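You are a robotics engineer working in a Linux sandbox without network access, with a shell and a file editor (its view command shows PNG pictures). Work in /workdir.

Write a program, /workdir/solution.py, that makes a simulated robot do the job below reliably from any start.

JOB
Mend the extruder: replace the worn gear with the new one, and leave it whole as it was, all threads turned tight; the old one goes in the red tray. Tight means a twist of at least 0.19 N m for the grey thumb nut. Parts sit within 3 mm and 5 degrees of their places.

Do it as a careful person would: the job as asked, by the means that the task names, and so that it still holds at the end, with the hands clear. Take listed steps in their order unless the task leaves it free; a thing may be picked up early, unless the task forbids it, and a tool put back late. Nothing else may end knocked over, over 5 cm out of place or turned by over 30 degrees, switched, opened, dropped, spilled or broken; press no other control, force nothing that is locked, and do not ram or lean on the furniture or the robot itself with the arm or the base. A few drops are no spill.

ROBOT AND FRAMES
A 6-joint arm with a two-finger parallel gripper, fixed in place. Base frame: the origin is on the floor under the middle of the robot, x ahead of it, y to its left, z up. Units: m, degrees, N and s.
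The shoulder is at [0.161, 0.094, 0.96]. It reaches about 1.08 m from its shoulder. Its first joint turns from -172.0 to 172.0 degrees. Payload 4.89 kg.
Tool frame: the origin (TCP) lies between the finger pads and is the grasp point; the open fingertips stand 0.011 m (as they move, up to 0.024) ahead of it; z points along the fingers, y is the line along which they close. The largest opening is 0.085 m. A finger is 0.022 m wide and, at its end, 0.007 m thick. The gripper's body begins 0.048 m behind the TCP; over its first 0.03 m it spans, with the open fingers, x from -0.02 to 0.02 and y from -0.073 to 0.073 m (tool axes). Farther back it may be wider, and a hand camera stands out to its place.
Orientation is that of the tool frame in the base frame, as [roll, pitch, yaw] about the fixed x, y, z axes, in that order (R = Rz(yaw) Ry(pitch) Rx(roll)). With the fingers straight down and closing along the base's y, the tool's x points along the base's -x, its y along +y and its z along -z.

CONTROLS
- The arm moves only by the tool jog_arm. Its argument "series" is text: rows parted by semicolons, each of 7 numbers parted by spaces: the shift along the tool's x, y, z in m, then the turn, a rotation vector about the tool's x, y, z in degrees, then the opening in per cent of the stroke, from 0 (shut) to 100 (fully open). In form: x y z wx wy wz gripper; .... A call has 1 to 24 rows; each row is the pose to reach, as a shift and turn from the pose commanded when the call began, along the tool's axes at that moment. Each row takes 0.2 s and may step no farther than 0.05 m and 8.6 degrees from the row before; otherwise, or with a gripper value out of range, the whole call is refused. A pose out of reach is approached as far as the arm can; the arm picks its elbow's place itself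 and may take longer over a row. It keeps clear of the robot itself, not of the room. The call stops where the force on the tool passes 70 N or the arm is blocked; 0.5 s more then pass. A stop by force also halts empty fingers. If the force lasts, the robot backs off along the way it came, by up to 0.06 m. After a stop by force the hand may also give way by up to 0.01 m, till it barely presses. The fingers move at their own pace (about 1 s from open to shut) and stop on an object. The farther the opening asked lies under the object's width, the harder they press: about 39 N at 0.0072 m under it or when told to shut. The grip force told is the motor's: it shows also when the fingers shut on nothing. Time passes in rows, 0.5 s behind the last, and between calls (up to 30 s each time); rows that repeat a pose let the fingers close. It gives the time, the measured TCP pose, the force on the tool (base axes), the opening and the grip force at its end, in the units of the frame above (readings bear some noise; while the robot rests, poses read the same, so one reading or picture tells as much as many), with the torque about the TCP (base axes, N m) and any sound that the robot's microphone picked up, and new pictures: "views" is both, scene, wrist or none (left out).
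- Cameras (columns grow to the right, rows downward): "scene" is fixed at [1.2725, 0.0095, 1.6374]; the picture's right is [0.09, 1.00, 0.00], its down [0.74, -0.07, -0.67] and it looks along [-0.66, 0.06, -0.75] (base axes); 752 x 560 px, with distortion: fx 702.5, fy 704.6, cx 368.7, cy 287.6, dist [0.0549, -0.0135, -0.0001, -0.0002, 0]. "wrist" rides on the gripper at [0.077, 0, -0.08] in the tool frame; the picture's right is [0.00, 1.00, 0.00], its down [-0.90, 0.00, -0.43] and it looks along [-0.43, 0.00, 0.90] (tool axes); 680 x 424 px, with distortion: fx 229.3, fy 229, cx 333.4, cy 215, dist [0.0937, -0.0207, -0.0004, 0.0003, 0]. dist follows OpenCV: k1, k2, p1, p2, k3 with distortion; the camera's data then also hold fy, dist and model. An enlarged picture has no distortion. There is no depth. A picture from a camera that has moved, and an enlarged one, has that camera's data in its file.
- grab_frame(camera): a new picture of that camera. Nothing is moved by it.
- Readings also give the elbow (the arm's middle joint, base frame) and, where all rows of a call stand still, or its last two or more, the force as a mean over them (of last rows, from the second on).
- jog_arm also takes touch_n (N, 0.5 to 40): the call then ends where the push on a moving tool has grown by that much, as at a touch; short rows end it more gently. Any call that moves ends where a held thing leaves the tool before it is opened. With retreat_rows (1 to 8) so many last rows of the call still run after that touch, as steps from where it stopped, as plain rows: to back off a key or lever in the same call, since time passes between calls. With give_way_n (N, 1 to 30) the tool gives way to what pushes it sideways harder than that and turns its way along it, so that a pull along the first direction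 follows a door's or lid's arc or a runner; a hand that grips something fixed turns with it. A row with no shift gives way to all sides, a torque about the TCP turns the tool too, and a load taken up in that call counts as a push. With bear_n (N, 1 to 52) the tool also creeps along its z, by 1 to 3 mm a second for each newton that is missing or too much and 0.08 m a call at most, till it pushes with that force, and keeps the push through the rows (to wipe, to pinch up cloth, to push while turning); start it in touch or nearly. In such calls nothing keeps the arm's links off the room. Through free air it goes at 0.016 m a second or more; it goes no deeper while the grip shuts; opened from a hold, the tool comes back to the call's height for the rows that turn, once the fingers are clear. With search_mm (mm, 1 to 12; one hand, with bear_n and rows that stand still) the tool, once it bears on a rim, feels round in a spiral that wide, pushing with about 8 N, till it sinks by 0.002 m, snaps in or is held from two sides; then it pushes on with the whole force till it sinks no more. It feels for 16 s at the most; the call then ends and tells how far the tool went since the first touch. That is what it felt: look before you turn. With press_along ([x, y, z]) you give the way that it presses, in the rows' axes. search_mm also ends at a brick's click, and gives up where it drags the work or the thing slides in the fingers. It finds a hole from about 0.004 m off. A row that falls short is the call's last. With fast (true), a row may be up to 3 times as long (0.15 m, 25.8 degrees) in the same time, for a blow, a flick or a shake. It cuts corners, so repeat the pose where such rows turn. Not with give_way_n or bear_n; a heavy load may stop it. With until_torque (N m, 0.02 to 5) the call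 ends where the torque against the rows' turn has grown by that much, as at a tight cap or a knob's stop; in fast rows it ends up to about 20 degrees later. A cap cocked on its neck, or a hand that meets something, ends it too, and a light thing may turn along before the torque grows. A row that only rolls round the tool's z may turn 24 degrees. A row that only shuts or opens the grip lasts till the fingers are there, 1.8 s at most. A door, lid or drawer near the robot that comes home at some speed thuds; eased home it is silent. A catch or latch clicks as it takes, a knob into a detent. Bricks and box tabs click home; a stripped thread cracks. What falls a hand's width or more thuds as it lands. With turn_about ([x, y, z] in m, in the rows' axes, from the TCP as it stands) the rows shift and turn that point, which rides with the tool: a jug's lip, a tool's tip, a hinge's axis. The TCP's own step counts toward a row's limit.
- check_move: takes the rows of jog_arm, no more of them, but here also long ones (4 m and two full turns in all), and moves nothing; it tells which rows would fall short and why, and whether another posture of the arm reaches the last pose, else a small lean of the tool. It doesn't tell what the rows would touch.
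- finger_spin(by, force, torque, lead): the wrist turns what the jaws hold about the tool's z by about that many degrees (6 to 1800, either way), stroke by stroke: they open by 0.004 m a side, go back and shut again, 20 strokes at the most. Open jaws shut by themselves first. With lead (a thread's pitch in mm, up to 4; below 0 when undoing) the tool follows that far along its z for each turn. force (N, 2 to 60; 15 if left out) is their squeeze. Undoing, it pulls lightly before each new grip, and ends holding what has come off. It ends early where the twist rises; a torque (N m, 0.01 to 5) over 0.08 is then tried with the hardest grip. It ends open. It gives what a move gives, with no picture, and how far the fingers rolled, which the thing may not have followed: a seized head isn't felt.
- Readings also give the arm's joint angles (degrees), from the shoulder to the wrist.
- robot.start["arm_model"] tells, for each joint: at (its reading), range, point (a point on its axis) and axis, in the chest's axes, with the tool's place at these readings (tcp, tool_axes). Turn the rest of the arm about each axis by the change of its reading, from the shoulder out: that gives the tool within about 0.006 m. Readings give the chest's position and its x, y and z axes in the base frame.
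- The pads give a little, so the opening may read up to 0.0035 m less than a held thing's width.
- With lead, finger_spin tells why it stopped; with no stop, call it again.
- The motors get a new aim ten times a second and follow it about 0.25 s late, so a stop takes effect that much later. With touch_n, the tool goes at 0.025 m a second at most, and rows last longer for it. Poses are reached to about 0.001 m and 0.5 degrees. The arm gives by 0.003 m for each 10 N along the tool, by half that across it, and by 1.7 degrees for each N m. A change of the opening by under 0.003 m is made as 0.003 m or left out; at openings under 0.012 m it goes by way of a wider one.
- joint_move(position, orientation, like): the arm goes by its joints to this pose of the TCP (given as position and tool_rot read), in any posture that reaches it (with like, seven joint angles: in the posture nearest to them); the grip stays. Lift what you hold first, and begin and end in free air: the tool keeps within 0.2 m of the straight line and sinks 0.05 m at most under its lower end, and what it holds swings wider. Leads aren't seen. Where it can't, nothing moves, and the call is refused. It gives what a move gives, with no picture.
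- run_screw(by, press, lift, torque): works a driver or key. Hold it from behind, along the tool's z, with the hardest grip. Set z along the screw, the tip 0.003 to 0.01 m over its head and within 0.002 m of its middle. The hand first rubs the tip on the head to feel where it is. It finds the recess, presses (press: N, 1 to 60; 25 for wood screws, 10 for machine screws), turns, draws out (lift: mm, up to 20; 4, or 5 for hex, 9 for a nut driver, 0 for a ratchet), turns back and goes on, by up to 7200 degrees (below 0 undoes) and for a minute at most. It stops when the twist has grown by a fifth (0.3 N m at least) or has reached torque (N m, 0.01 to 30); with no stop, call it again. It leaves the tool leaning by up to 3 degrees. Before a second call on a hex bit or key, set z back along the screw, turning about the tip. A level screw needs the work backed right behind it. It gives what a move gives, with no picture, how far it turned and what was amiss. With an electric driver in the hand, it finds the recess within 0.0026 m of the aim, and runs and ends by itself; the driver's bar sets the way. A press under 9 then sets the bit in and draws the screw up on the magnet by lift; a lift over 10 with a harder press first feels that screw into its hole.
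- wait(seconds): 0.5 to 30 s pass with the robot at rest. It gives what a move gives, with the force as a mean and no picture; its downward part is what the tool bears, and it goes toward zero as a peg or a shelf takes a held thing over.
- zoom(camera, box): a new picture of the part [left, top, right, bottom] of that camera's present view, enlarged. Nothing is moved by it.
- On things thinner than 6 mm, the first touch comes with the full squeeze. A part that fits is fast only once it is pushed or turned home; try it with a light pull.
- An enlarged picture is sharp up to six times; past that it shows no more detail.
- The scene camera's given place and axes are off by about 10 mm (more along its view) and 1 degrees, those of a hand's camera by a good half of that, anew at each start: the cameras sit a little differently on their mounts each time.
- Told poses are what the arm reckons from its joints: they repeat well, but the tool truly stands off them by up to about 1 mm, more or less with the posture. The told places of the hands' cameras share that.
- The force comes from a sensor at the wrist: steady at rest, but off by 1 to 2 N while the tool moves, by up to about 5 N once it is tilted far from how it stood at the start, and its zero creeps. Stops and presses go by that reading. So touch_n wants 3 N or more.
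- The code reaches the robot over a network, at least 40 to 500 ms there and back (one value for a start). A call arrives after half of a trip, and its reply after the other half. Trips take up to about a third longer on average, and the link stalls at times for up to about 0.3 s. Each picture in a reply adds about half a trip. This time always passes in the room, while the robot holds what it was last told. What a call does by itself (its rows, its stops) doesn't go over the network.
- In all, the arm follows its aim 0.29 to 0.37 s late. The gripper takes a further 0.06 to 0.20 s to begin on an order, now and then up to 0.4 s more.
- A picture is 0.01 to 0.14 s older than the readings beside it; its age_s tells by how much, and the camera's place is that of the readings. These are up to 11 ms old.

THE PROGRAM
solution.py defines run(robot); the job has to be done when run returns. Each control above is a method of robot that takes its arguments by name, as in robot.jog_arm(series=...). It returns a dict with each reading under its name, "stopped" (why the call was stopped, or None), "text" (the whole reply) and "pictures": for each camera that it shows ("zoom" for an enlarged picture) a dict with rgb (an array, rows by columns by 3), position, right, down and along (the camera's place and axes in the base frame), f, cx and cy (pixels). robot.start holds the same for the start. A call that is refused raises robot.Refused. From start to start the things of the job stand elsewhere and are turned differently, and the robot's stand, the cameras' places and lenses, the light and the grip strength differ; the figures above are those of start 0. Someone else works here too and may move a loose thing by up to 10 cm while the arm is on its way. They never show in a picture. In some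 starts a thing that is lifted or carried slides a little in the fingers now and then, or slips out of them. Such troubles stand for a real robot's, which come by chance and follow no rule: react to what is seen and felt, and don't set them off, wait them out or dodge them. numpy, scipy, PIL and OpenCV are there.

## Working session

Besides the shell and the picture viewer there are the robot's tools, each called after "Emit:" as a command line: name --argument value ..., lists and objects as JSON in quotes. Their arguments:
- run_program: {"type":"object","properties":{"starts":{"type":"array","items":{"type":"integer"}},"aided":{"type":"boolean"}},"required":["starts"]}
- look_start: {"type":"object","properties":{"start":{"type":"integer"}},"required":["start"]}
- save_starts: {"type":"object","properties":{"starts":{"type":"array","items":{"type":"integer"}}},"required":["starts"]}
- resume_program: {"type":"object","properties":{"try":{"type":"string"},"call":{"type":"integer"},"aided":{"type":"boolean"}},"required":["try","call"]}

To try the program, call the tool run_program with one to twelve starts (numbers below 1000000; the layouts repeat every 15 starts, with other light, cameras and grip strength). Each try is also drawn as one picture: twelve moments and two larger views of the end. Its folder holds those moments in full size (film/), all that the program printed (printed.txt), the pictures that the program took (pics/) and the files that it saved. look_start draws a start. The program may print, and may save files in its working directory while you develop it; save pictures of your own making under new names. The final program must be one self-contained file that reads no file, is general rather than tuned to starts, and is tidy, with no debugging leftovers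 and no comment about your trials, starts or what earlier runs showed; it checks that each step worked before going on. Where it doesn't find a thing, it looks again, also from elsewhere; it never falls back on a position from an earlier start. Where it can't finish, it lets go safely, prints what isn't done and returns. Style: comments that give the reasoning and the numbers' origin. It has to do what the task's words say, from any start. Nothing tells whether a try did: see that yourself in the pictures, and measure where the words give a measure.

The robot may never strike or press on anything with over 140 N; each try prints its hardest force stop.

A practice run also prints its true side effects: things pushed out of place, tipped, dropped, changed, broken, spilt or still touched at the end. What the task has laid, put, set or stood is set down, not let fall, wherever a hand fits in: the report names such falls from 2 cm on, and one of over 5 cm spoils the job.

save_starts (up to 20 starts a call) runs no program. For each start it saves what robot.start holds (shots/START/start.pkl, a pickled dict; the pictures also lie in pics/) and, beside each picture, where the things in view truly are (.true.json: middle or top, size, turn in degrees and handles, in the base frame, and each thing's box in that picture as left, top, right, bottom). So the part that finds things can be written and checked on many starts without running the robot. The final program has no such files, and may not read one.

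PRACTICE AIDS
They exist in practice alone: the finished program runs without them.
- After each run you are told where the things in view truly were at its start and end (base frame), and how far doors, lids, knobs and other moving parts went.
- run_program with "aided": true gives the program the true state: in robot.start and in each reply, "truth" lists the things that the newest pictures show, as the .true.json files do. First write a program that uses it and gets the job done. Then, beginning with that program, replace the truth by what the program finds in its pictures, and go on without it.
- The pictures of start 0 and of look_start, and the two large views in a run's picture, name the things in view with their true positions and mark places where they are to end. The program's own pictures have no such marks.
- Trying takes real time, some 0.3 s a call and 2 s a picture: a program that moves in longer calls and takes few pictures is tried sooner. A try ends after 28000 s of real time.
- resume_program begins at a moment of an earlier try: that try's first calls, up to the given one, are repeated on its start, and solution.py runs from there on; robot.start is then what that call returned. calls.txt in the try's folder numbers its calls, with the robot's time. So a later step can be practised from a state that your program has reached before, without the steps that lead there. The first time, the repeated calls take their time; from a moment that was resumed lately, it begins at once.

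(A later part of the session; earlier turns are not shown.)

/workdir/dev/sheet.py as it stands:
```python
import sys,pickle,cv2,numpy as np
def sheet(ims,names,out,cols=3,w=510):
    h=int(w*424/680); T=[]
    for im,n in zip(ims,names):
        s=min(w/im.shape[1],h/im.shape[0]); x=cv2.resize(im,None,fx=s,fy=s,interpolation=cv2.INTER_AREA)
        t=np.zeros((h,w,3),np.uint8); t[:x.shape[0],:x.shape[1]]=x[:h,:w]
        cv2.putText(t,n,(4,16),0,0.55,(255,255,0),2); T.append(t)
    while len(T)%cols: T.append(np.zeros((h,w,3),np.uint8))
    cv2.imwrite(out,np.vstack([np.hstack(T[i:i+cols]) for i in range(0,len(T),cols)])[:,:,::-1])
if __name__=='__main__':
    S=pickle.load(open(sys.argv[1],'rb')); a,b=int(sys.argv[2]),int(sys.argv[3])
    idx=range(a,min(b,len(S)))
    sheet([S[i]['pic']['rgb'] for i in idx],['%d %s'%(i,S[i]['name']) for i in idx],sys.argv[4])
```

```bash
cd /workdir && sed -n 830,1300p dev/main.py
```

```text
    # ---- taking hold

    def note_grasp(self, pose):
        arm = self.arm
        self.grasp = np.r_[(pose[:3] - arm.point) @ arm.rotation, wrap(pose[3] - arm.measured_yaw())]

    def held_pose(self):
        arm = self.arm
        return np.r_[arm.point + arm.rotation @ self.grasp[:3], arm.measured_yaw() + self.grasp[3]]

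    def tcp_for(self, pose, yaw):
        """Where the TCP has to be for the held part to stand at a pose."""
        return pose[:3] - tool_axes(yaw, self.level) @ self.grasp[:3]

    def has_hold(self):
        return self.arm.width > self.held.width - 0.006   # the pads give by up to 0.0035

    def check_hold(self):
        if not self.has_hold():
            raise Mishap('it slipped out of the fingers')

    def binds(self, rise, force=8, step=0.003):
        """Lift the held part by feel and tell whether it is held back. One stop may be just a push easing."""
        height = self.arm.aim[2] + rise
        caught = all(self.arm.feel(height, force, step) for _ in range(2))
        self.check_hold()
        return caught

    def has_slid(self):
        """One picture can't tell a slide down from a slide along, so a part that moved has to be taken anew."""
        self.check_hold()
        expected = self.held_pose()
        seen = self.close_look(self.held, expected, 0.004)
        if seen is None or apart(seen, expected) > 0.001:
            return True
        self.note_grasp(seen)
        return False

    def outwards(self, pose):
        """The yaw that points from the line between the extruder's studs to a pose."""
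        along = np.clip(local(self.extruder, pose[:3])[0], -STUD, STUD)
        return direction(world(self.extruder, [along, 0, 0]), pose)

    def way_out(self, part):
        """The yaws along which a part that lies awkwardly may be dragged."""
        if part.pose[2] > self.bench + 0.03:   # on the deck; any other way would take the extruder along
            return [self.outwards(part.pose)]
        if apart(part.pose, self.tray) < 0.05:   # leaning on the tray's rim
            return [direction(part.pose, self.tray)]
        return range(0, 360, 30)

    def drag(self, part, ways):
        """Shift a part by 0.04, with the shut fingertips pressing lightly on it.

        Of the yaws in ways it takes the one that keeps farthest from other things and the bench's
        edge. The hand leans by 20, away from a near extruder, so only one edge of the tips touches.
        """
        arm, lean = self.arm, 20
        self.look_at(part.pose)
        clutter = Clutter(self.camera.whole(), part.pose[:3], 0.2, part.covers)
        spine = world(part.pose, part.spine)
        shift = max((0.04 * spin(way)[:, 0] for way in ways),
                    key=lambda step: sum(min(clutter.gap(spine + share * step), 0.05) for share in (0.4, 0.7, 1)))
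        yaw = arm.heading(part.pose)
        if apart(part.pose, self.extruder) < 0.18:
            yaw += np.clip(wrap(self.outwards(part.pose) + 180 - yaw), -150, 150)
        point = part.pose[:3] - tool_axes(yaw, lean) @ [0.011, 0, fingertip(0)]
        arm.opening = 0
        self.hover(point, yaw, lean=lean)
        if arm.feel(point[2] + 0.001, 4, step=0.005):
            arm.line(arm.aim + shift, yaw, arm.lean, 0.004, bear_n=6)
            arm.anchor()
            part.pose = part.pose + np.r_[shift, 0]

    def close_on(self, part, yaw, lean=0.0, along=0.0):
        """From just over the part, feel down round it and shut the jaws."""
        arm = self.arm
        # A leaning finger's corner hangs lower than its middle.
        point = world(part.pose, [along, 0, part.hold + 0.011 * np.sin(np.radians(lean))])
        arm.settle(point + (part.top - part.tips + 0.004) * UP, yaw, lean)
        if arm.feel(point[2], 4, step=0.004) and arm.point[2] > point[2] + 0.002:
            raise Mishap('the fingers met something')
        arm.grip(0)
        if abs(arm.width - part.width + 0.001) > 0.0025:
            raise Mishap('the jaws did not close on it')
        self.level = lean

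    def take(self, part):
        """Have the part in the hand, clear of the extruder."""
        if self.held is part:
            return
        self.arm.opening = part.opening
        (self.take_off if part.seated else self.pick_up)(part)
        if part.pose[2] > self.bench + 0.005 and self.binds(self.bench + part.pin + 0.008 - self.held_pose()[2]):
            self.let_go()
            raise Mishap('it binds')
        part.seated = False
        self.rise()

    def take_off(self, part):
        """Grip a part that sits on its pin."""
        self.hover(self.seat_of(part), self.work_yaw())
        self.sight_extruder()
        seat = self.seat_of(part)
        if part.pose is None or part.pose[2] < seat[2] + 0.004:
            part.pose = seat
        part.pose = np.r_[seat[:2], part.pose[2], seat[3]]   # one that fell back may have stuck higher up
        yaw = self.work_yaw() - 90 * part.shape.oblong
        self.hover(seat, yaw)
        if part.shape is NUT:   # the wrist has to turn about the thread's own axis
            self.arm.move(np.r_[seat[:2], self.bench + 0.14], yaw, 0)
            seen = self.close_look(part, part.pose, 0.006)
            if seen is None:
                raise Mishap('it is not on its stud')
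            part.pose = seen
        self.close_on(part, yaw)
        self.held = part
        self.note_grasp(part.pose)
        self.grasp[1] = 0   # once free, it hangs midway between the jaws
        if part.shape is NUT:
            self.unscrew(part)

    def pick_up(self, part):
        """Grip a part that lies loose."""
        arm = self.arm
        try:
            part.pose, view = self.locate(part.name, part.shape, part.pose, self.twins(part))
        except GiveUp:
            if part.shape is not NUT:
                raise
            part.pose, _ = self.locate(part.name, NUT_ON_RIM, part.pose, self.twins(part))
            self.drag(part, [part.pose[3], part.pose[3] + 180])   # along its axis, which tips it over
            raise Mishap('it stood on its rim')
        clutter = Clutter(view, part.pose[:3] + part.top / 2 * UP, 0.08, part.covers)
        yaw, along = self.best_grip(part, part.pose, clutter)
        cramped = self.room(world(part.pose, [along, 0, part.hold]), yaw) < 0.002 and part.pose[2] < self.bench + 0.03
        if cramped or len(self.tried) > 1:
            self.tried = []
            self.drag(part, self.way_out(part))
            raise Mishap('it lay where the fingers do not fit')
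        over = world(part.pose, [along, 0, part.hold + part.top - part.tips + 0.015])
        lean = arm.lean_for(over, yaw)
        self.tried.append(np.r_[over, yaw])
        self.hover(over, yaw, lean=lean)
        if not arm.line(over, yaw, lean, 0.02, touch_n=6):
            raise Mishap('the hand met something')
        seen = self.close_look(part, part.pose, 0.008)
        if seen is None:
            raise Mishap('it is not where it was')
        part.pose = seen
        self.close_on(part, yaw + part.shape.oblong * wrap(seen[3] - yaw, 180), lean, along)
        seen = self.close_look(part, seen, 0.004)   # it still stands, so its height is known
        if seen is None:
            raise Mishap('it is not square between the jaws')
        self.held, self.tried = part, []
        self.note_grasp(seen)

    # ---- threads

    def regrip(self, nut, sense):
        """Open, swing the wrist back to the start of a stroke in the given sense, and shut again."""
        arm = self.arm
        arm.grip(nut.opening)
        arm.roll(arm.roll_room(-sense))
        arm.grip(0)
        self.check_hold()

    def on_thread(self):
        """A light, slow pull tells whether the held nut is on its thread."""
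        return self.binds(0.007, force=3, step=0.001)

    def unscrew(self, nut):
        arm = self.arm
        turns = (nut.pose[2] - self.seat_of(nut)[2]) / PITCH   # how far it is undone
        if turns > 4:   # a nut that fell onto its stud sits jammed till it is turned in a little
            self.regrip(nut, -1)
            turns += arm.roll(arm.roll_room(-1), PITCH) / 360
        for _ in range(14):   # twice the strokes that six turns take
            turns += arm.roll(arm.roll_room(1), PITCH) / 360
            if turns > 5 and not self.on_thread():
                return
            self.regrip(nut, 1)
        raise Mishap('it does not come off its thread')

    def screw_on(self, nut):
        """Start the nut that stands on its stud, run it down and tighten it."""
        arm = self.arm
        if self.held_pose()[2] < self.seat_of(nut)[2] + 0.003:   # no thread has held it up
            self.turn_over(nut)
            raise Mishap('it lay upside down')
        arm.roll(arm.roll_room(-1), bear_n=4)
        if not self.on_thread():
            raise Mishap('the thread did not catch')
        nut.seated = True
        for _ in range(5):   # these leave about a turn; a fast stroke would overshoot the seat
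            self.regrip(nut, -1)
            arm.roll(arm.roll_room(-1), PITCH, until_torque=0.15)
        self.tighten(nut)

    def turn_over(self, nut):
        """Lay the held nut down the other way up; it looks alike from both sides, but threads from one.

        Gripped and let go at leans 75 apart, it is past the 62 from which it drops onto its rim, and
        a drag tips it the rest of the way. The hand leans towards the robot, where there is room.
        """
        arm = self.arm
        self.set_down(self.free_spot(nut))
        heading = arm.heading(nut.pose)
        for yaw, lean, opening in ((heading + 150, -48, 0), (heading, 27, nut.opening)):
            lowest = [np.copysign(0.011, lean), 0, fingertip(nut.width)]
            point = nut.pose[:3] + 0.0015 * UP - tool_axes(yaw, lean) @ lowest
            self.hover(point, yaw)
            arm.move(np.r_[point[:2], self.bench + 0.06], yaw, lean)
            arm.feel(point[2], 3)
            arm.grip(opening)
        self.rise()
        nut.pose, _ = self.locate(nut.name, NUT_ON_RIM, nut.pose, self.twins(nut))
        self.drag(nut, [heading + 180])

    def tighten(self, nut):
        """Turn slowly till the nut meets the bridge, then step by step till it is tight."""
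        arm = self.arm
        arm.grip(nut.opening)
        zero = arm.twist
        self.regrip(nut, -1)
        met, tight_readings = False, 0
        for _ in range(50):
            if arm.roll_room(-1) > -10:
                self.regrip(nut, -1)
            if not met:
                arm.roll(arm.roll_room(-1), PITCH, step=6, until_torque=0.1)
                met = bool(arm.stopped)
                continue
            # The twist grows by 0.011 N m a degree. It dips while the jaws slip from one of the
            # nut's lobes to the next, and it may jump as they catch, so one reading isn't trusted.
            arm.roll(-np.clip((TIGHT - abs(arm.twist - zero)) / 0.011, 3, 6), PITCH, step=3)
            self.check_hold()
            tight_readings += arm.twist - zero > TIGHT
            if tight_readings == 2:
                return
        raise GiveUp(f'the {nut.name} does not get tight')

    # ---- putting down

    def let_go(self):
        part = self.held
        part.pose, self.held = self.held_pose(), None
        self.arm.grip(part.opening)
        self.rise()

    def set_down(self, pose):
        """Lower the held part, with the tool at the pose's yaw, till the surface takes it, and let go."""
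        part, arm, yaw = self.held, self.arm, pose[3]
        point = self.tcp_for(pose, yaw)
        lean = max(self.level, arm.lean_for(point + 0.03 * UP, yaw))
        self.hover(point, yaw, lean=lean)
        arm.move(point + 0.03 * UP, yaw, lean)
        met = arm.feel(point[2] + 0.008, 3, step=0.005) or arm.feel(point[2] - 0.025, 3)
        self.check_hold()
        if not met:
            raise Mishap('nothing was there to take it')
        early = arm.point[2] - point[2]
        if early > 0.005:   # if it only hangs lower than thought, the next try touches at the same height
            self.grasp[2] += min(early, 0.012)
            raise Mishap('it met something too early')
        self.let_go()
        part.pose[2] = pose[2]

    def park(self, part):
        """Take a part off and lay it on the bench."""
        spot = self.free_spot(part)
        self.take(part)
        self.set_down(spot)

    def discard(self, part):
        """Take the worn gear off and lay it in the tray, whose floor is 0.004 thick."""
        self.tray, _ = self.locate('red tray', TRAY, self.tray)
        floor = self.tray + [0, 0, 0.004, 0]
        self.take(part)
        self.set_down(np.r_[floor[:3], self.best_grip(part, floor)[0]])
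        self.tray, view = self.locate('red tray', TRAY, self.tray)
        pose, score = view.search(part.shape, part.pose, 0.03)
        if score < 0.4 or apart(pose, self.tray) > 0.025:
            raise Mishap('it does not lie in the tray')

    def fit(self, part):
        """Take a part from the bench and put it over its pin, down on its seat."""
        self.take(part)
        yaw = wrap(self.extruder[3] - self.grasp[3]) if part.shape.oblong else self.work_yaw()
        self.hover(self.tcp_for(self.seat_of(part), yaw), yaw, lean=self.level)
        if self.has_slid():
            self.set_down(self.free_spot(part))
            raise Mishap('it has slid in the fingers')
        self.sight_extruder()
        seat = self.seat_of(part)
        if part.shape.oblong:
            yaw += wrap(seat[3] - self.grasp[3] - yaw)
        if not self.thread_on(part, self.tcp_for(seat, yaw), yaw):
            self.set_down(self.free_spot(part))   # standing on the bench levels it again
            raise Mishap('it does not go over its pin')
        if part.shape is NUT:   # its twist is proof enough
            self.screw_on(part)
            self.let_go()
            return
        part.seated = True
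        self.let_go()
        if self.camera.zoom(seat, part.top, part.shape.span + 0.01).search(part.shape, seat, 0.004)[1] < 0.4:
            raise Mishap('it did not stay on its seat')

    def thread_on(self, part, home, yaw):
        """Lower the held part over its pin till the TCP is at home. Tells whether it got there."""
        arm = self.arm
        over = (part.pin - part.seat + 0.004) * UP
        # A nut sinks to 0.0065 over its seat, where the thread begins; on the stud's tip it is 0.008.
        slack = 0.0072 if part.shape is NUT else 0.0025
        self.hover(home, yaw, lean=self.level)
        # Twice at the measured place, then round it, as far out as a bore finds its pin.
        for shift in [np.zeros(3)] * 2 + [spin(a) @ [0.0009, 0, 0] for a in (0, 180, 60, 240, 120, 300)]:
            arm.settle(home + shift + over, yaw, self.level)
            met = arm.feel(home[2] - 0.004, 5)
            self.check_hold()
            if part is self.new:
                self.mesh(home[2])
            if arm.point[2] - home[2] < slack:
                return met or arm.point[2] > home[2] - 0.0025
            if self.binds(home[2] + over[2] - arm.aim[2]):   # then it is on the pin after all
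                return True
            if self.has_slid():
                break
        return False

    def mesh(self, home):
        """A gear that stands on the pinion's teeth, 0.011 high, is turned by quarter teeth till it drops."""
        arm = self.arm
        for _ in range(9):
            if not 0.0025 < arm.point[2] - home < 0.014:
                return
            yaw = arm.yaw + 3
            arm.move(np.r_[self.tcp_for(self.held_pose(), yaw)[:2], home + 0.0135], yaw, self.level)
            arm.feel(home - 0.004, 5)
            self.check_hold()

    # ---- the whole job

    def clear_hand(self):
        """After a mishap: keep a free part that is still held, else open, and rise."""
        arm, part = self.arm, self.held
        arm.grip(arm.opening)   # gives empty jaws the time to shut
        if part is None or part.seated or not self.has_hold():
            self.held = None
            arm.grip(min(max(arm.width + 0.006, 0.036), 0.085))
        self.rise()

    def carry_out(self, step, part):
        """Do one step; after a mishap, see where the part is and try again."""
        for attempt in range(10):
            try:
                if attempt > 0:
                    self.clear_hand()
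                    if self.held is None and part.pose is not None:
                        self.hunt(part)
                step(part)
                return
            except Mishap as mishap:
                print(f'{part.name}: {mishap}')
        raise GiveUp(f'the {part.name} keeps going wrong')

    def mend(self):
        self.survey()
        while self.steps:
            self.carry_out(*self.steps[0])
            self.steps.pop(0)

    def stand_clear(self):
        """Lay down whatever is still held, and draw the hand up and back."""
        arm = self.arm
        self.clear_hand()
        if self.held is not None:
            try:
                self.set_down(self.free_spot(self.held))
            except (Mishap, GiveUp):   # then on whatever lies below
                arm.feel(self.bench, 3, step=0.005)
                self.let_go()
        self.look_at(arm.aim - 0.12 * spin(arm.heading(arm.aim))[:, 0], height=0.28)


def run(robot):
    job = Job(robot)
    for stage in (job.mend, job.stand_clear):
        try:
            stage()
        except (GiveUp, Mishap, robot.Refused) as trouble:
            print(f'Stopped: {trouble}.')
    if job.steps:
        print('Not done: ' + ', '.join(f'{step.__name__} the {part.name}' for step, part in job.steps) + '.')
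    else:
        print('The new gear is in, both nuts are tight and the worn gear lies in the tray.')
```

```bash
cd /workdir && cat dev/t_edge.py; echo ------; cat dev/t_rim.py; echo ------; cat dev/wrap.py; echo -----; cat dev/build.sh; echo ----; cat dev/x_resume.py; echo ----; cat dev/x_drop.py; echo ----; cat dev/mkresume.py; echo; cat dev/summ.py; cat dev/clut.py
```

```text
import sys,pickle,re,glob,time
sys.path.insert(0,'dev')
from ov import *
def items():
    for d in sorted(glob.glob('runs/01[3457]_*')+glob.glob('runs/031_*')+glob.glob('runs/03[2-9]_*')):
        run=d[5:]; T=open(d+'/trace.txt').read()
        m=re.findall(r'ext=\[(.*?)\]',T)
        if not m: continue
        ext=np.array([float(x) for x in m[-1].split()]); err=np.array([float(x) for x in re.findall(r'err=\[(.*?)\]',T)[-1].split()])/[1e3,1e3,1e3,57.3,57.3,57.3]
        L=pickle.load(open(d+'/log.pkl','rb'))
        for m in list(re.finditer(r'> free_spot (.*?)  \[#(\d+)',T))[:3:2]:
            n=next(c['n'] for c in L['calls'] if c['n']>int(m.group(2)) and c['name']=='grab_frame')
            try: p=load(run,n)
            except Exception as e: continue
            ax=camera_axes(p); yield run,n,ext,View(p,np.array(p['position'])+ax@err[:3],ax@Rotation.from_rotvec(err[3:]).as_matrix())
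if __name__=='__main__':
  for run,n,ext,v in items():
    pts,rgb=v.plan(ext[:3],0.4,0.002); t=Tones(cv2.GaussianBlur(rgb,(0,0),0.7))
    wood=cv2.erode(wooden(t).astype(np.uint8),np.ones((5,5)))>0
    g=np.stack(np.gradient(t.light),-1)[wood]; off=(pts-ext[:3])[wood][:,:2]
    best=[]
    for a in np.arange(120,241,1.0):
        nn=spin(a)[:2,0]; idx=((off@nn+0.6)/0.002).astype(int)
        s=np.convolve(np.bincount(idx,-(g@nn),600),np.ones(4),'same')*0.002
        best.append((s.max(),a,s.argmax()*0.002-0.6,s))
    b=max(best,key=lambda x:x[0]); sec=max(x[3][:int((b[2]+0.6-0.05)/0.002)].max() for x in best if abs(x[1]-b[1])<3)
    nn=spin(b[1])[:2,0]; dd=(pts-ext[:3])[...,:2]@nn-b[2]
    ins=t.light[(dd>-0.03)&(dd<-0.01)&wooden(t)]; out=t.light[(dd>0.008)&(dd<0.03)&np.isfinite(t.light)]
    med=np.median(t.light[wooden(t)&(np.linalg.norm(pts-ext[:3],axis=-1)<0.2)])
    print(run,n,'ext %.2f'%ext[0],'line %.3f a=%.0f d=%.3f second %.3f'%(b[0],b[1],b[2],sec),'step %.2f'%(np.median(ins)-np.median(out) if len(out) else np.nan),'floor95 %.2f'%(med-np.percentile(out,95) if len(out) else np.nan))
------
import sys,pickle,glob
sys.path.insert(0,'dev')
from ov import *
from multiprocessing import Pool
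def lightgrey(th): return lambda t: grey(t)&(t.light>th)
def mk(th):
    c=lightgrey(th)
    return Shape(0.013,0.02,[(bars(0,0.006,0,0.012),c),*quarters(bars(0,0.006,0.0155,0.019),other_than(c))[:0],(bars(0,0.006,0.0155,0.019),other_than(c)),*quarters(bars(0.011,0.018,0,0.01),other_than(c))],oblong=True)
SH={'wood':NUT_ON_RIM,'4.4':mk(4.4),'4.55':mk(4.55),'4.7':mk(4.7)}
cases=(('017_start150',87,999,(0.687,-0.029),(0.82,0.05)),('017_start154',87,999,(0.804,-0.046),(0.87,0)),('031_start168',167,215,(0.764,-0.081),(0.82,-0.1)),('031_start161',344,440,(0.629,0.358),(0.77,0.05)))
def one(a):
    run,n,tr,ext=a
    v,es=view(run,n); c=es[0]['args'][0].copy(); c[2]=0.8
    px=project(v.picture,v.eye,v.axes,np.r_[tr,0.813]); h,w=v.picture['rgb'].shape[:2]
    inview=20<px[0]<w-20 and 20<px[1]<h-20
    o='%s %3d f=%4d'%(run,n,v.picture['f'])
    l=Tones(v.sample(np.array([[np.r_[tr,0.815]+[dx,dy,0] for dx in(-.003,0,.003) for dy in(-.003,0,.003)]]))).light.mean() if inview else np.nan
    o+=' L=%.2f'%l
    for k,s in SH.items():
        t=v.search(s,np.r_[tr,0.8,0],0.008)[1] if inview else np.nan
        p,f=v.search(s,np.r_[ext[0]-0.06,ext[1],0.8,0],0.2,[np.r_[tr,0.8,0]])
        o+=' | %s %.2f / %.2f (%.2f %.2f)'%(k,t,f,p[0]-ext[0],p[1]-ext[1])
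    return o
if __name__=='__main__':
    jobs=[]
    for run,a,b,tr,ext in cases:
        log=pickle.load(open(f'runs/{run}/log.pkl','rb'))
        jobs+=[(run,n,tr,ext) for n in sorted({e['call'] for e in log['vision'] if a<e['call']<b})[:12]]
    for o in Pool(4).map(one,jobs): print(o)
------


# ======== development wrapper (not part of the program) ========
import functools, pickle, traceback
_run = run
np.set_printoptions(precision=4, suppress=True, linewidth=200)
_OPT = dict()
_LOG = []
_TR = []
_print = print
def print(*a, **k):
    _TR.append('** ' + ' '.join(str(x) for x in a)); _print('#%d' % _STATE['n'], *a, **k)
_STATE = dict(n=0, depth=0, clock=0.0, job=None)
def _s(v):
    if isinstance(v, np.ndarray): return '[' + ' '.join('%.4f' % x for x in v.ravel()[:8]) + ']'
    if isinstance(v, float): return '%.4f' % v
    if isinstance(v, Part): return v.name
    if isinstance(v, Shape): return [k for k, s in globals().items() if s is v][0]
    if isinstance(v, (tuple, list)): return '(' + ','.join(_s(x) for x in v[:6]) + ')' if len(v) < 7 else '(..%d)' % len(v)
    if callable(v): return getattr(v, '__name__', 'fn')
    if isinstance(v, (View, Clutter)): return 'view'
    return str(v)[:60]
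def _trace(cls, name, enter=True):
    f = getattr(cls, name)
    @functools.wraps(f)
    def g(self, *a, **k):
        pad = ' ' * _STATE['depth']
        if enter: _TR.append('%s> %s %s  [#%d t=%.0f]' % (pad, name, ' '.join(_s(x) for x in a), _STATE['n'], _STATE['clock']))
        _STATE['depth'] += 1
        try: r = f(self, *a, **k)
        finally: _STATE['depth'] -= 1
        extra = ''
        if cls is View:
            extra = ' q=%s' % (getattr(self, 'quality', ''),) if name == 'trace' else ''
            _LOG.append(dict(call=getattr(self, 'call', 0), fn=name, shape=_s(a[0]), args=a[1:], eye=self.eye, axes=self.axes, out=r))
            extra += ' pic#%s' % getattr(self, 'call', 0)
        if name == 'hunt': extra = ' pose=%s seated=%s' % (_s(a[0].pose), a[0].seated)
        if name == 'adjust': extra = ' err=%s ext=%s' % (_s(self.camera.error * [1e3, 1e3, 1e3, 57.3, 57.3, 57.3]), _s(self.extruder))
        if name == 'settle': extra = ' miss=%s' % _s((self.point - a[0]) * 1000)
        if name in ('feel', 'roll'): extra = ' p=%s tw=%.2f w=%.4f j6=%.0f %s' % (_s(self.point), self.twist, self.width, self.joints[6], (self.stopped or '')[:50])
        if r is not None or extra: _TR.append('%s< %s %s -> %s%s' % (pad, name, '' if enter else ' '.join(_s(x) for x in a), _s(r), extra))
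        return r
    setattr(cls, name, g)
for _n in [n for n in vars(Job) if not n.startswith('_') and n not in ('rise', 'hover', 'work_yaw', 'seat_of', 'room', 'within_reach', 'sightings', 'check_hold', 'held_pose', 'tcp_for', 'best_grip', 'adjust', 'regrip', 'look_at', 'twins', 'note_grasp', 'has_hold', 'mend') and callable(getattr(Job, n))]:
    _trace(Job, _n)
_trace(Job, 'adjust', False)
for _n in ('search', 'trace'): _trace(View, _n, False)
_trace(Job, 'best_grip', False)
for _n in ('settle', 'feel', 'roll'): _trace(Arm, _n, False)
_vinit = View.__init__
def _vi(self, picture, *a, **k):
    _vinit(self, picture, *a, **k); self.call = picture.get('_call', 0)
View.__init__ = _vi
class _Proxy:
    def __init__(s, robot): s._r = robot; s.start = robot.start; s.Refused = robot.Refused; s.calls = []
    def __getattr__(s, name):
        f = getattr(s._r, name)
        def g(**k):
            r = f(**k); _STATE['n'] += 1; _STATE['clock'] = r.get('clock', _STATE['clock'])
            for p in r.get('pictures', {}).values(): p['_call'] = _STATE['n']
            s.calls.append(dict(n=_STATE['n'], name=name, args=k, reply={a: b for a, b in r.items() if a != 'pictures'}))
            odd = [l for l in r['text'].split('\n') if not l.startswith(('clock', 'position', 'tool_rot', 'wrist_force', 'torque', 'gripper_width', 'grasp_force', 'joint', 'elbow', 'chest', 'mean force')) and 'changed by as much' not in l and not l.startswith('stops so far')]
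            if odd and name not in ('zoom', 'grab_frame'): _TR.append('   !! #%d %s' % (_STATE['n'], ' | '.join(odd)[:300]))
            return r
        return g
def _breakaway(job):
    # development check: undo each nut slowly and note the twist
    arm = job.arm
    for nut in job.nuts:
        arm.opening = nut.opening; job.hover(job.seat_of(nut), job.work_yaw()); job.sight_extruder(); nut.pose = job.seat_of(nut)
        job.hover(nut.pose, job.work_yaw()); job.close_on(nut, job.work_yaw()); arm.grip(nut.opening)
        for i in range(6):
            z = arm.twist; arm.grip(0)
            if arm.width < 0.0257 - 0.0000 or i == 5: break
            arm.grip(nut.opening); arm.roll(7)
        tw = []
        for i in range(14): arm.roll(3, PITCH, step=3); tw.append(z - arm.twist)
        print('breakaway', nut.name, ' '.join('%.2f' % t for t in tw)); arm.grip(nut.opening); job.rise()
_mend = Job.mend
def _mend2(self):
    _mend(self)
    if _OPT.get('breakaway'): _breakaway(self)
Job.mend = _mend2
def run(robot):
    p = _Proxy(robot)
    try: _run(p)
    except Exception: print(traceback.format_exc())
    finally:
        print('END t=%.0f calls=%d' % (_STATE['clock'], _STATE['n']))
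        open('trace.txt', 'w').write('\n'.join(_TR) + '\n')
        pickle.dump(dict(calls=p.calls, vision=_LOG), open('log.pkl', 'wb'))
-----
#!/bin/bash
cd /workdir; cat dev/main.py dev/wrap.py > solution.py; [ -n "$1" ] && echo "_OPT.update($1)" >> solution.py; [ -n "$2" ] && cat $2 >> solution.py; python3 -m py_compile solution.py && echo built; date
----

def _survey(self):
    self.camera.error = np.array([0.0017551, -0.0030972, -0.0045982, -0.0010593368237347294, 0.0028202443280977312, 0.00028621291448516586]); self.extruder = np.array([0.8201, -0.0499, 0.8009, -89.9837]); self.bench = self.extruder[2]
    poses = {'NEW_GEAR': [0.839, -0.193, 0.8009, 0.0], 'TRAY': [0.7866, -0.3225, 0.8009, 0.0], 'first thumb nut': [0.7202, -0.1085, 0.8009, -9.3453], 'second thumb nut': [0.7204, -0.1748, 0.8009, 0.164], 'bridge': [0.7024, 0.0172, 0.8009, -89.9788], 'ball bearing': [0.7196, -0.24, 0.8009, -0.0], 'worn gear': [0.7836, -0.35, 0.8049, -55.8203], 'new gear': [0.8415, -0.1965, 0.8009, -0.0]}
    self.tray, self.new.pose = np.array(poses['TRAY']), np.array(poses['NEW_GEAR'])
    for step, part in self.steps[:6]: part.seated = step.__name__ == 'fit'
    for _, part in self.steps:
        if part.name in poses: part.pose = np.array(poses[part.name])
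    self.steps = self.steps[6:7]; part = self.steps[0][1]; part.seated = False
    if part.pose is None: part.pose = self.seat_of(part)
    self.arm.opening = 0; self.clear_hand(); self.hunt(part)
Job.survey = _survey
_run1 = run
def run(robot):
    robot.start['pictures'] = robot.grab_frame(camera='wrist')['pictures']
    _run1(robot)
----
import random
_D = dict(left={}, rng=None)
def _truth(job, part, what):
    for cam in ('wrist', 'scene'):
        t = job.robot.grab_frame(camera=cam)['truth']
        key = part.name.split()[-1] if part.shape is not NEW_GEAR and part.shape is not WORN_GEAR else part.name
        f = [(x['centre'], x.get('tilt'), x['yaw']) for x in t if key in x['name']]
        if f: print(what, part.name, cam, f); return
    print(what, part.name, 'unseen')
_take = Job.take
def _take2(self, part):
    fresh = self.held is not part
    _take(self, part)
    if _D['rng'] is None: _D['rng'] = random.Random(int(self.camera.error[0] * 1e9))
    rng = _D['rng']; step = self.steps[0][0].__name__; key = (step, part.name)
    if fresh and _D['left'].setdefault(key, 1) > 0 and rng.random() < _OPT.get('pdrop', 0.5):
        _D['left'][key] -= 1
        goal = self.seat_of(part) if step == 'fit' else self.tray if step == 'discard' else _D['spot']
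        f = float(np.clip(rng.uniform(-0.2, 1.2), 0, 1))
        here = self.arm.aim.copy(); p = here[:2] + f * (goal[:2] - here[:2])
        self.hover(p, self.arm.yaw, lean=self.level)
        self.robot.jog_arm(series='0 0 0 0 0 0 %.1f' % ((part.width + 0.006) / 0.085 * 100))
        self.arm.grip(0)
        print('DROP', step, part.name, 'f=%.2f' % f, p.round(3))
        _truth(self, part, '  fell')
        self.check_hold()
Job.take = _take2
_fs = Job.free_spot
def _fs2(self, part):
    _D['spot'] = _fs(self, part); return _D['spot']
Job.free_spot = _fs2
----
"""python3 dev/mkresume.py RUN CALL -> dev/x_resume.py restores the job's state at that call"""
import sys,re
import numpy as np
run,call=sys.argv[1],int(sys.argv[2]); nsteps=int(sys.argv[3]) if len(sys.argv)>3 else 1
T=open(f'runs/{run}/trace.txt').read().split('\n')
vec=lambda s:[float(v) for v in s.split()]
n=0;step=-1;poses={};name=None
for l in T:
    m=re.search(r'\[#(\d+) ',l)
    if m and int(m.group(1))>call: break
    if m and int(m.group(1))==call and 'clear_hand' in l: break
    m=re.search(r'err=\[(.*?)\]',l)
    if m: err=np.array(vec(m.group(1)))/[1e3,1e3,1e3,57.3,57.3,57.3]
    m=re.search(r'trace DECK \[(.*?)\] .* -> \[(.*?)\]',l)
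    if m: ext=vec(m.group(2))
    m=re.search(r'> carry_out (\w+) (.*?)  ',l)
    if m: step+=1; name=m.group(2)
    m=re.search(r'> set_down \[(.*?)\]',l) or re.search(r'> close_look [a-z ]* \[(.*?)\]',l)
    if m and name and (vec(m.group(1))[2]<0.82 or name not in poses): poses[name]=vec(m.group(1))
    m=re.search(r'search (NEW_GEAR|TRAY) .* 0.5000 -> \(\[(.*?)\]',l)
    if m: poses[m.group(1)]=vec(m.group(2))
open('dev/x_resume.py','w').write(f'''
def _survey(self):
    self.camera.error = np.array({err.tolist()}); self.extruder = np.array({ext}); self.bench = self.extruder[2]
    poses = {poses}
    self.tray, self.new.pose = np.array(poses['TRAY']), np.array(poses['NEW_GEAR'])
    for step, part in self.steps[:{step}]: part.seated = step.__name__ == 'fit'
    for _, part in self.steps:
        if part.name in poses: part.pose = np.array(poses[part.name])
    self.steps = self.steps[{step}:{step+nsteps}]; part = self.steps[0][1]; part.seated = False
    if part.pose is None: part.pose = self.seat_of(part)
    self.arm.opening = 0; self.clear_hand(); self.hunt(part)
Job.survey = _survey
_run1 = run
def run(robot):
    robot.start['pictures'] = robot.grab_frame(camera='wrist')['pictures']
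    _run1(robot)
''')
print(step,name,ext,poses.get(name))

import sys,re,glob,pickle
import numpy as np
for d in sorted(glob.glob('runs/%s_*'%sys.argv[1]),key=lambda x:int(x.split('start')[-1])):
    T=open(d+'/trace.txt').read().split('\n')
    tw=[];last=None;fits=[];sc=[];cur=None;n=0;intight=False
    for l in T:
        if '> tighten' in l: intight=True; seq=[]
        elif intight and '> let_go' in l: intight=False; tw.append('%s(%d)'%(' '.join(seq[-3:]),len(seq)))
        if intight and '< roll' in l and re.search(r'roll -\d\.',l): seq.append(re.search(r'tw=(\S+)',l).group(1))
        if '> fit ' in l: cur=l.split('> fit ')[1].split('  ')[0]; fits.append([cur.replace('thumb ','').replace('ball ','')[:8],0,0])
        if '> transfer' in l: cur=None
        if cur and '< settle' in l: fits[-1][1]+=1
        if cur and '< feel' in l: fits[-1][2]+=1
        m=re.search(r'< search (\w+) .* (0.0080|0.0300) -> .*,([\d.]+)\)',l)
        if m and last and '> let_go' in last: sc.append(m.group(1)[:4]+' '+m.group(3)[:4])
        last=l
    print(d[5:],'tw',tw,'| fits',' '.join('%s:%d/%d'%tuple(f) for f in fits),'|',' '.join(sc))
    for l in T:
        if l.startswith('**') and 'END' not in l: print('     ',l[:150])
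import sys,pickle
sys.path.insert(0,'dev')
from ov import *
def clut(run,n,centre):
    log=pickle.load(open(f'runs/{run}/log.pkl','rb'))
    v=View(load(run,n)); c=Clutter(v,np.array(centre),0.4)
    pts,rgb=v.plan(np.array(centre),0.4,0.002); im=np.nan_to_num(rgb).astype(np.uint8)
    o=im.copy(); o[c.gaps>0]=(o[c.gaps>0]*0.6+np.array([0,100,0])).astype(np.uint8); o[c.gaps>0.03]=(o[c.gaps>0.03]*0.6+np.array([0,0,100])).astype(np.uint8)
    return v.picture['rgb'],im[::-1,::-1],o[::-1,::-1]
if __name__=='__main__':
    a=clut(sys.argv[1],int(sys.argv[2]),[float(x) for x in sys.argv[3:6]])
    sheet([np.ascontiguousarray(x) for x in a],['pic','plan','bare'],'pics/a.png',cols=3,w=510)
```

```bash
cd /workdir && cat dev/ov.py | head -50; ls runs | tail -30; ls shots | head -40; ls runs/031_start164 runs/031_start164/film
```

```text
"""overlay of traces:  python3 dev/ov.py run pic# pic# ... """
import sys,pickle,json,glob
sys.path.insert(0,'dev')
from main import *
import main
from sheet import sheet
def load(run,n):
    calls=[c['n'] for c in pickle.load(open(f'runs/{run}/log.pkl','rb'))['calls'] if c['name'] in('zoom','grab_frame')]
    fs=sorted(glob.glob(f'runs/{run}/pics/*.png'),key=lambda x:int(x.split('/')[-1].split('_')[0]))[2:]
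    f=fs[calls.index(n)]
    p=json.load(open(f[:-4]+'.json')); p['rgb']=cv2.imread(f)[:,:,::-1].copy(); return p
def view(run,n,log=None):
    log=log or pickle.load(open(f'runs/{run}/log.pkl','rb')); e=[e for e in log['vision'] if e['call']==n]
    return (View(load(run,n),e[0]['eye'],e[0]['axes']) if e else View(load(run,n))),e
if __name__=='__main__':
    ims=[];names=[];run=None
    for a in sys.argv[1:]:
        if 'start' in a: run=a; log=pickle.load(open(f'runs/{run}/log.pkl','rb')); continue
        a=str(min((c['n'] for c in log['calls'] if c['name'] in('zoom','grab_frame')),key=lambda n:abs(n-int(a))))
        v,es=view(run,int(a),log); im=v.picture['rgb'].copy()
        for e in es:
            if e['fn']!='trace': continue
            sh=getattr(main,e['shape']); pose=e['out'] if e['out'] is not None else e['args'][0]
            pts,n=sh.outline(local(pose,v.eye))
            for u in project(v.picture,v.eye,v.axes,world(pose,pts)): cv2.circle(im,tuple(int(round(x)) for x in u),1,(255,0,255) if e['out'] is None else (0,255,255),-1)
        ims.append(im); names.append(run[-7:]+' #'+a)
    sheet(ims,names,'pics/a.png',cols=3 if len(ims)>4 else 2,w=510 if len(ims)>4 else 680)
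017_start151
017_start152
017_start153
017_start154
017_start155
017_start157
017_start159
018_start157
019_start157
020_start157
021_start154
022_start150
023_start153
024_start153
025_start155
026_start152
027_start152
028_start155
029_start153
030_start155
031_start160
031_start161
031_start162
031_start163
031_start164
031_start165
031_start166
031_start167
031_start168
031_start169
0
1
10
11
12
13
14
15
16
17
18
19
2
3
4
5
6
7
8
9
runs/031_start164:
calls.txt
film
film.png
log.pkl
pics
printed.txt
solution.py
trace.txt

runs/031_start164/film:
00_0s.png
01_36s.png
02_65s.png
03_99s.png
04_147s.png
05_185s.png
06_256s.png
07_320s.png
08_447s.png
09_615s.png
10_660s.png
11_735s.png
```

View /workdir/start0/pics/000_scene.png

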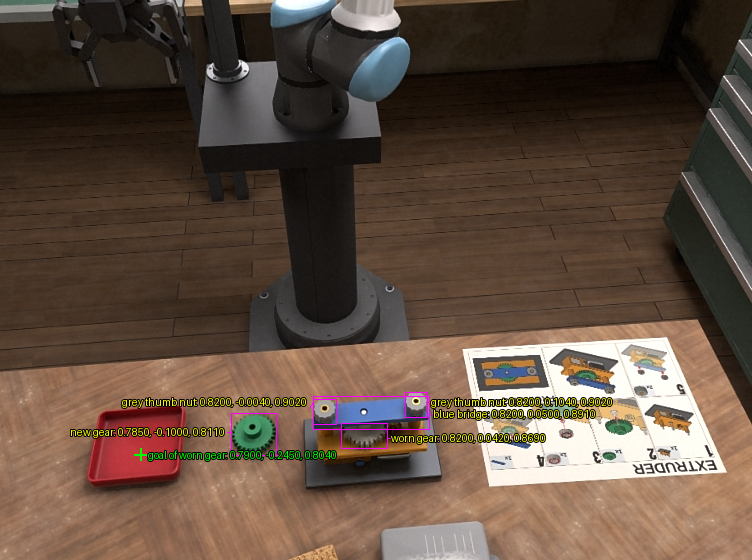

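```bash
cd /workdir && time python3 dev/t_rim.py 2>&1 | cut -c1-200
```

```text
017_start150  92 f= 438 L=4.71 | wood 1.00 / 0.49 (-0.08 -0.18) | 4.4 1.00 / 0.67 (0.06 0.07) | 4.55 0.89 / 0.48 (0.07 0.07) | 4.7 0.55 / 0.45 (0.02 -0.03)
017_start150  94 f= 436 L=4.75 | wood 1.00 / 0.49 (-0.07 0.05) | 4.4 1.00 / 0.60 (-0.11 0.14) | 4.55 0.91 / 0.60 (-0.11 0.14) | 4.7 0.57 / 0.71 (0.02 0.02)
017_start150  96 f= 440 L=4.61 | wood 0.53 / 0.50 (0.02 -0.17) | 4.4 0.97 / 0.76 (-0.04 0.06) | 4.55 0.87 / 0.62 (0.05 0.14) | 4.7 0.58 / 0.66 (0.02 0.07)
017_start150  98 f= 436 L=4.70 | wood 1.00 / 0.30 (0.11 -0.02) | 4.4 0.94 / 0.71 (-0.12 0.14) | 4.55 0.82 / 0.71 (-0.12 0.14) | 4.7 0.55 / 0.71 (-0.12 0.14)
017_start150 100 f= 436 L=4.59 | wood 0.15 / 0.46 (0.10 -0.04) | 4.4 0.99 / 0.84 (-0.04 -0.07) | 4.55 0.93 / 0.46 (-0.01 -0.04) | 4.7 0.73 / 0.49 (-0.01 -0.01)
017_start150 102 f= 440 L=nan | wood nan / 0.23 (-0.05 -0.08) | 4.4 nan / 0.65 (0.04 0.11) | 4.55 nan / 0.58 (0.04 0.11) | 4.7 nan / 0.61 (-0.01 -0.00)
017_start150 106 f= 763 L=nan | wood nan / 0.22 (-0.05 -0.08) | 4.4 nan / 0.54 (-0.05 0.04) | 4.55 nan / 0.45 (0.00 0.02) | 4.7 nan / 0.42 (0.00 -0.01)
017_start150 108 f= 554 L=4.73 | wood 1.00 / 0.28 (-0.15 -0.07) | 4.4 0.98 / 0.69 (-0.04 -0.07) | 4.55 0.86 / 0.48 (-0.01 0.04) | 4.7 0.64 / 0.47 (-0.01 0.03)
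017_start150 110 f= 543 L=nan | wood nan / 0.23 (0.06 0.14) | 4.4 nan / 0.72 (0.04 0.14) | 4.55 nan / 0.74 (0.04 0.14) | 4.7 nan / 0.75 (0.04 0.14)
017_start150 111 f= 561 L=4.78 | wood 0.46 / 0.74 (-0.12 -0.09) | 4.4 0.55 / 0.87 (-0.12 -0.09) | 4.55 0.57 / 0.89 (-0.12 -0.09) | 4.7 0.52 / 0.89 (-0.12 -0.09)
017_start150 113 f= 751 L=nan | wood nan / 0.19 (0.05 -0.08) | 4.4 nan / 0.49 (-0.01 0.01) | 4.55 nan / 0.49 (-0.01 0.01) | 4.7 nan / 0.54 (-0.01 -0.01)
017_start150 115 f= 554 L=nan | wood nan / 0.22 (0.11 -0.00) | 4.4 nan / 0.91 (0.13 0.02) | 4.55 nan / 0.97 (-0.04 -0.07) | 4.7 nan / 0.90 (0.13 0.02)
017_start154  92 f= 408 L=4.80 | wood 0.95 / 0.24 (0.11 0.00) | 4.4 1.00 / 0.54 (0.06 0.09) | 4.55 0.88 / 0.70 (0.06 0.09) | 4.7 0.60 / 0.73 (0.06 0.08)
017_start154  94 f= 404 L=4.93 | wood 0.79 / 0.22 (-0.11 0.15) | 4.4 0.97 / 0.67 (0.07 -0.01) | 4.55 0.97 / 0.52 (-0.10 0.16) | 4.7 0.82 / 0.54 (-0.10 0.16)
017_start154  96 f= 407 L=4.85 | wood 1.00 / 0.49 (0.01 -0.17) | 4.4 0.95 / 0.69 (-0.04 -0.07) | 4.55 0.90 / 0.65 (-0.04 0.06) | 4.7 0.80 / 0.48 (0.04 0.10)
017_start154  98 f= 402 L=4.85 | wood 1.00 / 0.32 (0.10 -0.02) | 4.4 0.90 / 0.66 (0.02 0.08) | 4.55 0.86 / 0.68 (-0.04 -0.07) | 4.7 0.73 / 0.53 (-0.07 0.16)
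017_start154 100 f= 405 L=4.61 | wood 0.75 / 0.26 (0.11 -0.03) | 4.4 0.93 / 0.67 (0.03 -0.13) | 4.55 0.84 / 0.57 (0.00 0.16) | 4.7 0.62 / 0.54 (0.00 0.16)
017_start154 102 f= 405 L=4.75 | wood 1.00 / 0.31 (0.10 0.04) | 4.4 0.88 / 0.81 (0.04 0.11) | 4.55 0.81 / 0.78 (0.03 0.11) | 4.7 0.64 / 0.78 (0.04 0.11)
017_start154 106 f= 669 L=4.97 | wood 0.82 / 0.23 (-0.05 -0.08) | 4.4 0.95 / 0.50 (-0.04 0.05) | 4.55 0.93 / 0.61 (-0.04 0.05) | 4.7 0.89 / 0.45 (0.00 0.02)
017_start154 108 f= 507 L=4.78 | wood 0.99 / 0.26 (0.10 -0.01) | 4.4 0.86 / 0.67 (-0.04 0.07) | 4.55 0.81 / 0.67 (-0.04 -0.07) | 4.7 0.65 / 0.49 (-0.01 0.03)
017_start154 110 f= 480 L=4.84 | wood 1.00 / 0.22 (-0.08 -0.05) | 4.4 0.93 / 0.61 (0.13 0.03) | 4.55 0.91 / 0.67 (-0.04 0.05) | 4.7 0.77 / 0.63 (0.13 0.04)
017_start154 111 f= 688 L=4.33 | wood 0.09 / 0.63 (0.03 -0.06) | 4.4 0.33 / 0.89 (0.01 0.03) | 4.55 0.39 / 0.81 (-0.08 -0.04) | 4.7 0.40 / 0.76 (-0.04 0.03)
017_start154 113 f= 415 L=4.73 | wood 0.30 / 0.22 (0.04 -0.09) | 4.4 0.89 / 0.59 (-0.04 -0.01) | 4.55 0.87 / 0.78 (-0.04 -0.07) | 4.7 0.72 / 0.37 (-0.07 -0.03)
017_start154 115 f= 457 L=4.61 | wood 0.52 / 0.22 (0.04 0.08) | 4.4 0.95 / 0.56 (-0.07 0.17) | 4.55 0.85 / 0.56 (-0.07 0.17) | 4.7 0.59 / 0.57 (-0.07 0.17)
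031_start168 171 f= 438 L=4.63 | wood 0.06 / 0.27 (0.09 0.01) | 4.4 0.94 / 0.69 (0.13 -0.01) | 4.55 0.76 / 0.72 (-0.04 -0.07) | 4.7 0.46 / 0.67 (-0.08 0.14)
031_start168 173 f= 431 L=4.70 | wood 0.08 / 0.27 (0.09 0.08) | 4.4 0.94 / 0.65 (0.11 0.09) | 4.55 0.73 / 0.55 (-0.09 0.13) | 4.7 0.37 / 0.60 (-0.08 0.13)
031_start168 175 f= 442 L=4.57 | wood 0.07 / 0.32 (0.10 -0.05) | 4.4 0.91 / 0.90 (-0.04 -0.07) | 4.55 0.68 / 0.52 (-0.10 -0.06) | 4.7 0.31 / 0.59 (-0.10 -0.06)
031_start168 177 f= 431 L=4.77 | wood 0.07 / 0.24 (0.10 0.03) | 4.4 0.66 / 0.84 (0.12 0.07) | 4.55 0.93 / 0.69 (0.05 0.14) | 4.7 0.66 / 0.56 (0.14 0.01)
031_start168 181 f= 715 L=4.67 | wood 0.10 / 0.21 (-0.05 0.08) | 4.4 0.95 / 0.45 (0.00 -0.04) | 4.55 0.78 / 0.45 (0.00 -0.04) | 4.7 0.44 / 0.42 (-0.07 0.13)
031_start168 183 f= 543 L=4.69 | wood 0.09 / 0.25 (0.09 0.10) | 4.4 0.96 / 0.78 (0.06 0.13) | 4.55 0.81 / 0.79 (0.06 0.13) | 4.7 0.43 / 0.81 (0.06 0.13)
031_start168 185 f= 511 L=4.69 | wood 0.09 / 0.22 (-0.05 -0.08) | 4.4 0.96 / 0.68 (-0.12 0.14) | 4.55 0.83 / 0.68 (-0.12 0.14) | 4.7 0.50 / 0.69 (-0.11 0.14)
031_start168 186 f= 756 L=4.77 | wood 0.00 / 0.37 (0.05 -0.04) | 4.4 0.21 / 0.81 (-0.01 -0.02) | 4.55 0.21 / 1.00 (-0.03 -0.09) | 4.7 0.13 / 0.57 (-0.10 -0.07)
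031_start168 188 f= 437 L=4.74 | wood 0.05 / 0.23 (0.11 -0.00) | 4.4 0.99 / 0.45 (-0.00 0.03) | 4.55 0.90 / 0.47 (-0.10 -0.06) | 4.7 0.58 / 0.55 (-0.10 -0.06)
031_start168 190 f= 476 L=nan | wood nan / 0.22 (0.04 0.08) | 4.4 nan / 0.55 (-0.10 0.14) | 4.55 nan / 0.56 (-0.08 0.14) | 4.7 nan / 0.59 (-0.08 0.14)
031_start168 192 f= 501 L=4.67 | wood 0.03 / 0.23 (-0.12 -0.05) | 4.4 0.95 / 0.56 (-0.10 0.14) | 4.55 0.72 / 0.56 (-0.10 0.14) | 4.7 0.32 / 0.58 (-0.10 -0.06)
031_start168 194 f= 676 L=4.76 | wood 0.07 / 0.22 (-0.05 -0.08) | 4.4 0.96 / 0.61 (-0.12 0.13) | 4.55 0.74 / 0.62 (-0.10 0.13) | 4.7 0.38 / 0.62 (-0.12 0.13)
031_start161 347 f= 416 L=nan | wood nan / 0.23 (-0.10 -0.04) | 4.4 nan / 0.83 (-0.04 -0.07) | 4.55 nan / 0.75 (0.11 -0.04) | 4.7 nan / 0.53 (-0.10 -0.06)
031_start161 349 f= 421 L=nan | wood nan / 0.29 (-0.03 0.11) | 4.4 nan / 0.70 (0.10 0.06) | 4.55 nan / 0.48 (-0.10 0.16) | 4.7 nan / 0.54 (-0.10 -0.06)
031_start161 351 f= 426 L=nan | wood nan / 0.40 (-0.02 -0.17) | 4.4 nan / 0.65 (-0.01 -0.17) | 4.55 nan / 0.46 (-0.10 -0.06) | 4.7 nan / 0.55 (-0.10 -0.06)
031_start161 353 f= 416 L=nan | wood nan / 0.49 (-0.09 -0.01) | 4.4 nan / 0.68 (-0.07 0.03) | 4.55 nan / 0.43 (-0.10 -0.06) | 4.7 nan / 0.55 (-0.10 -0.06)
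031_start161 355 f= 418 L=nan | wood nan / 0.34 (0.10 -0.03) | 4.4 nan / 0.67 (0.04 -0.15) | 4.55 nan / 0.83 (-0.04 0.07) | 4.7 nan / 0.51 (-0.10 -0.06)
031_start161 357 f= 421 L=nan | wood nan / 0.29 (0.09 0.04) | 4.4 nan / 0.68 (0.12 0.05) | 4.55 nan / 0.59 (-0.04 0.03) | 4.7 nan / 0.53 (-0.10 -0.06)
031_start161 359 f= 655 L=nan | wood nan / 0.22 (-0.05 -0.08) | 4.4 nan / 0.40 (-0.10 -0.06) | 4.55 nan / 0.51 (-0.10 -0.06) | 4.7 nan / 0.57 (-0.10 -0.06)
031_start161 361 f= 516 L=nan | wood nan / 0.35 (-0.11 -0.01) | 4.4 nan / 0.88 (-0.11 -0.00) | 4.55 nan / 0.47 (-0.10 -0.06) | 4.7 nan / 0.55 (-0.10 -0.06)
031_start161 363 f= 471 L=nan | wood nan / 0.22 (-0.11 -0.07) | 4.4 nan / 0.69 (0.02 -0.06) | 4.55 nan / 0.64 (0.02 -0.06) | 4.7 nan / 0.56 (-0.10 -0.06)
031_start161 364 f= 566 L=4.71 | wood 0.00 / 0.42 (0.04 -0.04) | 4.4 0.15 / 0.87 (0.04 0.07) | 4.55 0.22 / 0.54 (-0.04 -0.07) | 4.7 0.17 / 0.49 (-0.10 -0.05)
031_start161 366 f= 403 L=nan | wood nan / 0.26 (-0.11 -0.08) | 4.4 nan / 0.44 (-0.10 -0.06) | 4.55 nan / 0.52 (-0.10 -0.06) | 4.7 nan / 0.59 (-0.10 -0.06)
031_start161 368 f= 462 L=nan | wood nan / 0.35 (-0.01 0.13) | 4.4 nan / 0.87 (-0.00 0.14) | 4.55 nan / 0.53 (-0.10 -0.06) | 4.7 nan / 0.60 (-0.10 -0.06)
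real	7m0.056s
user	13m44.027s
sys	0m6.271s
```

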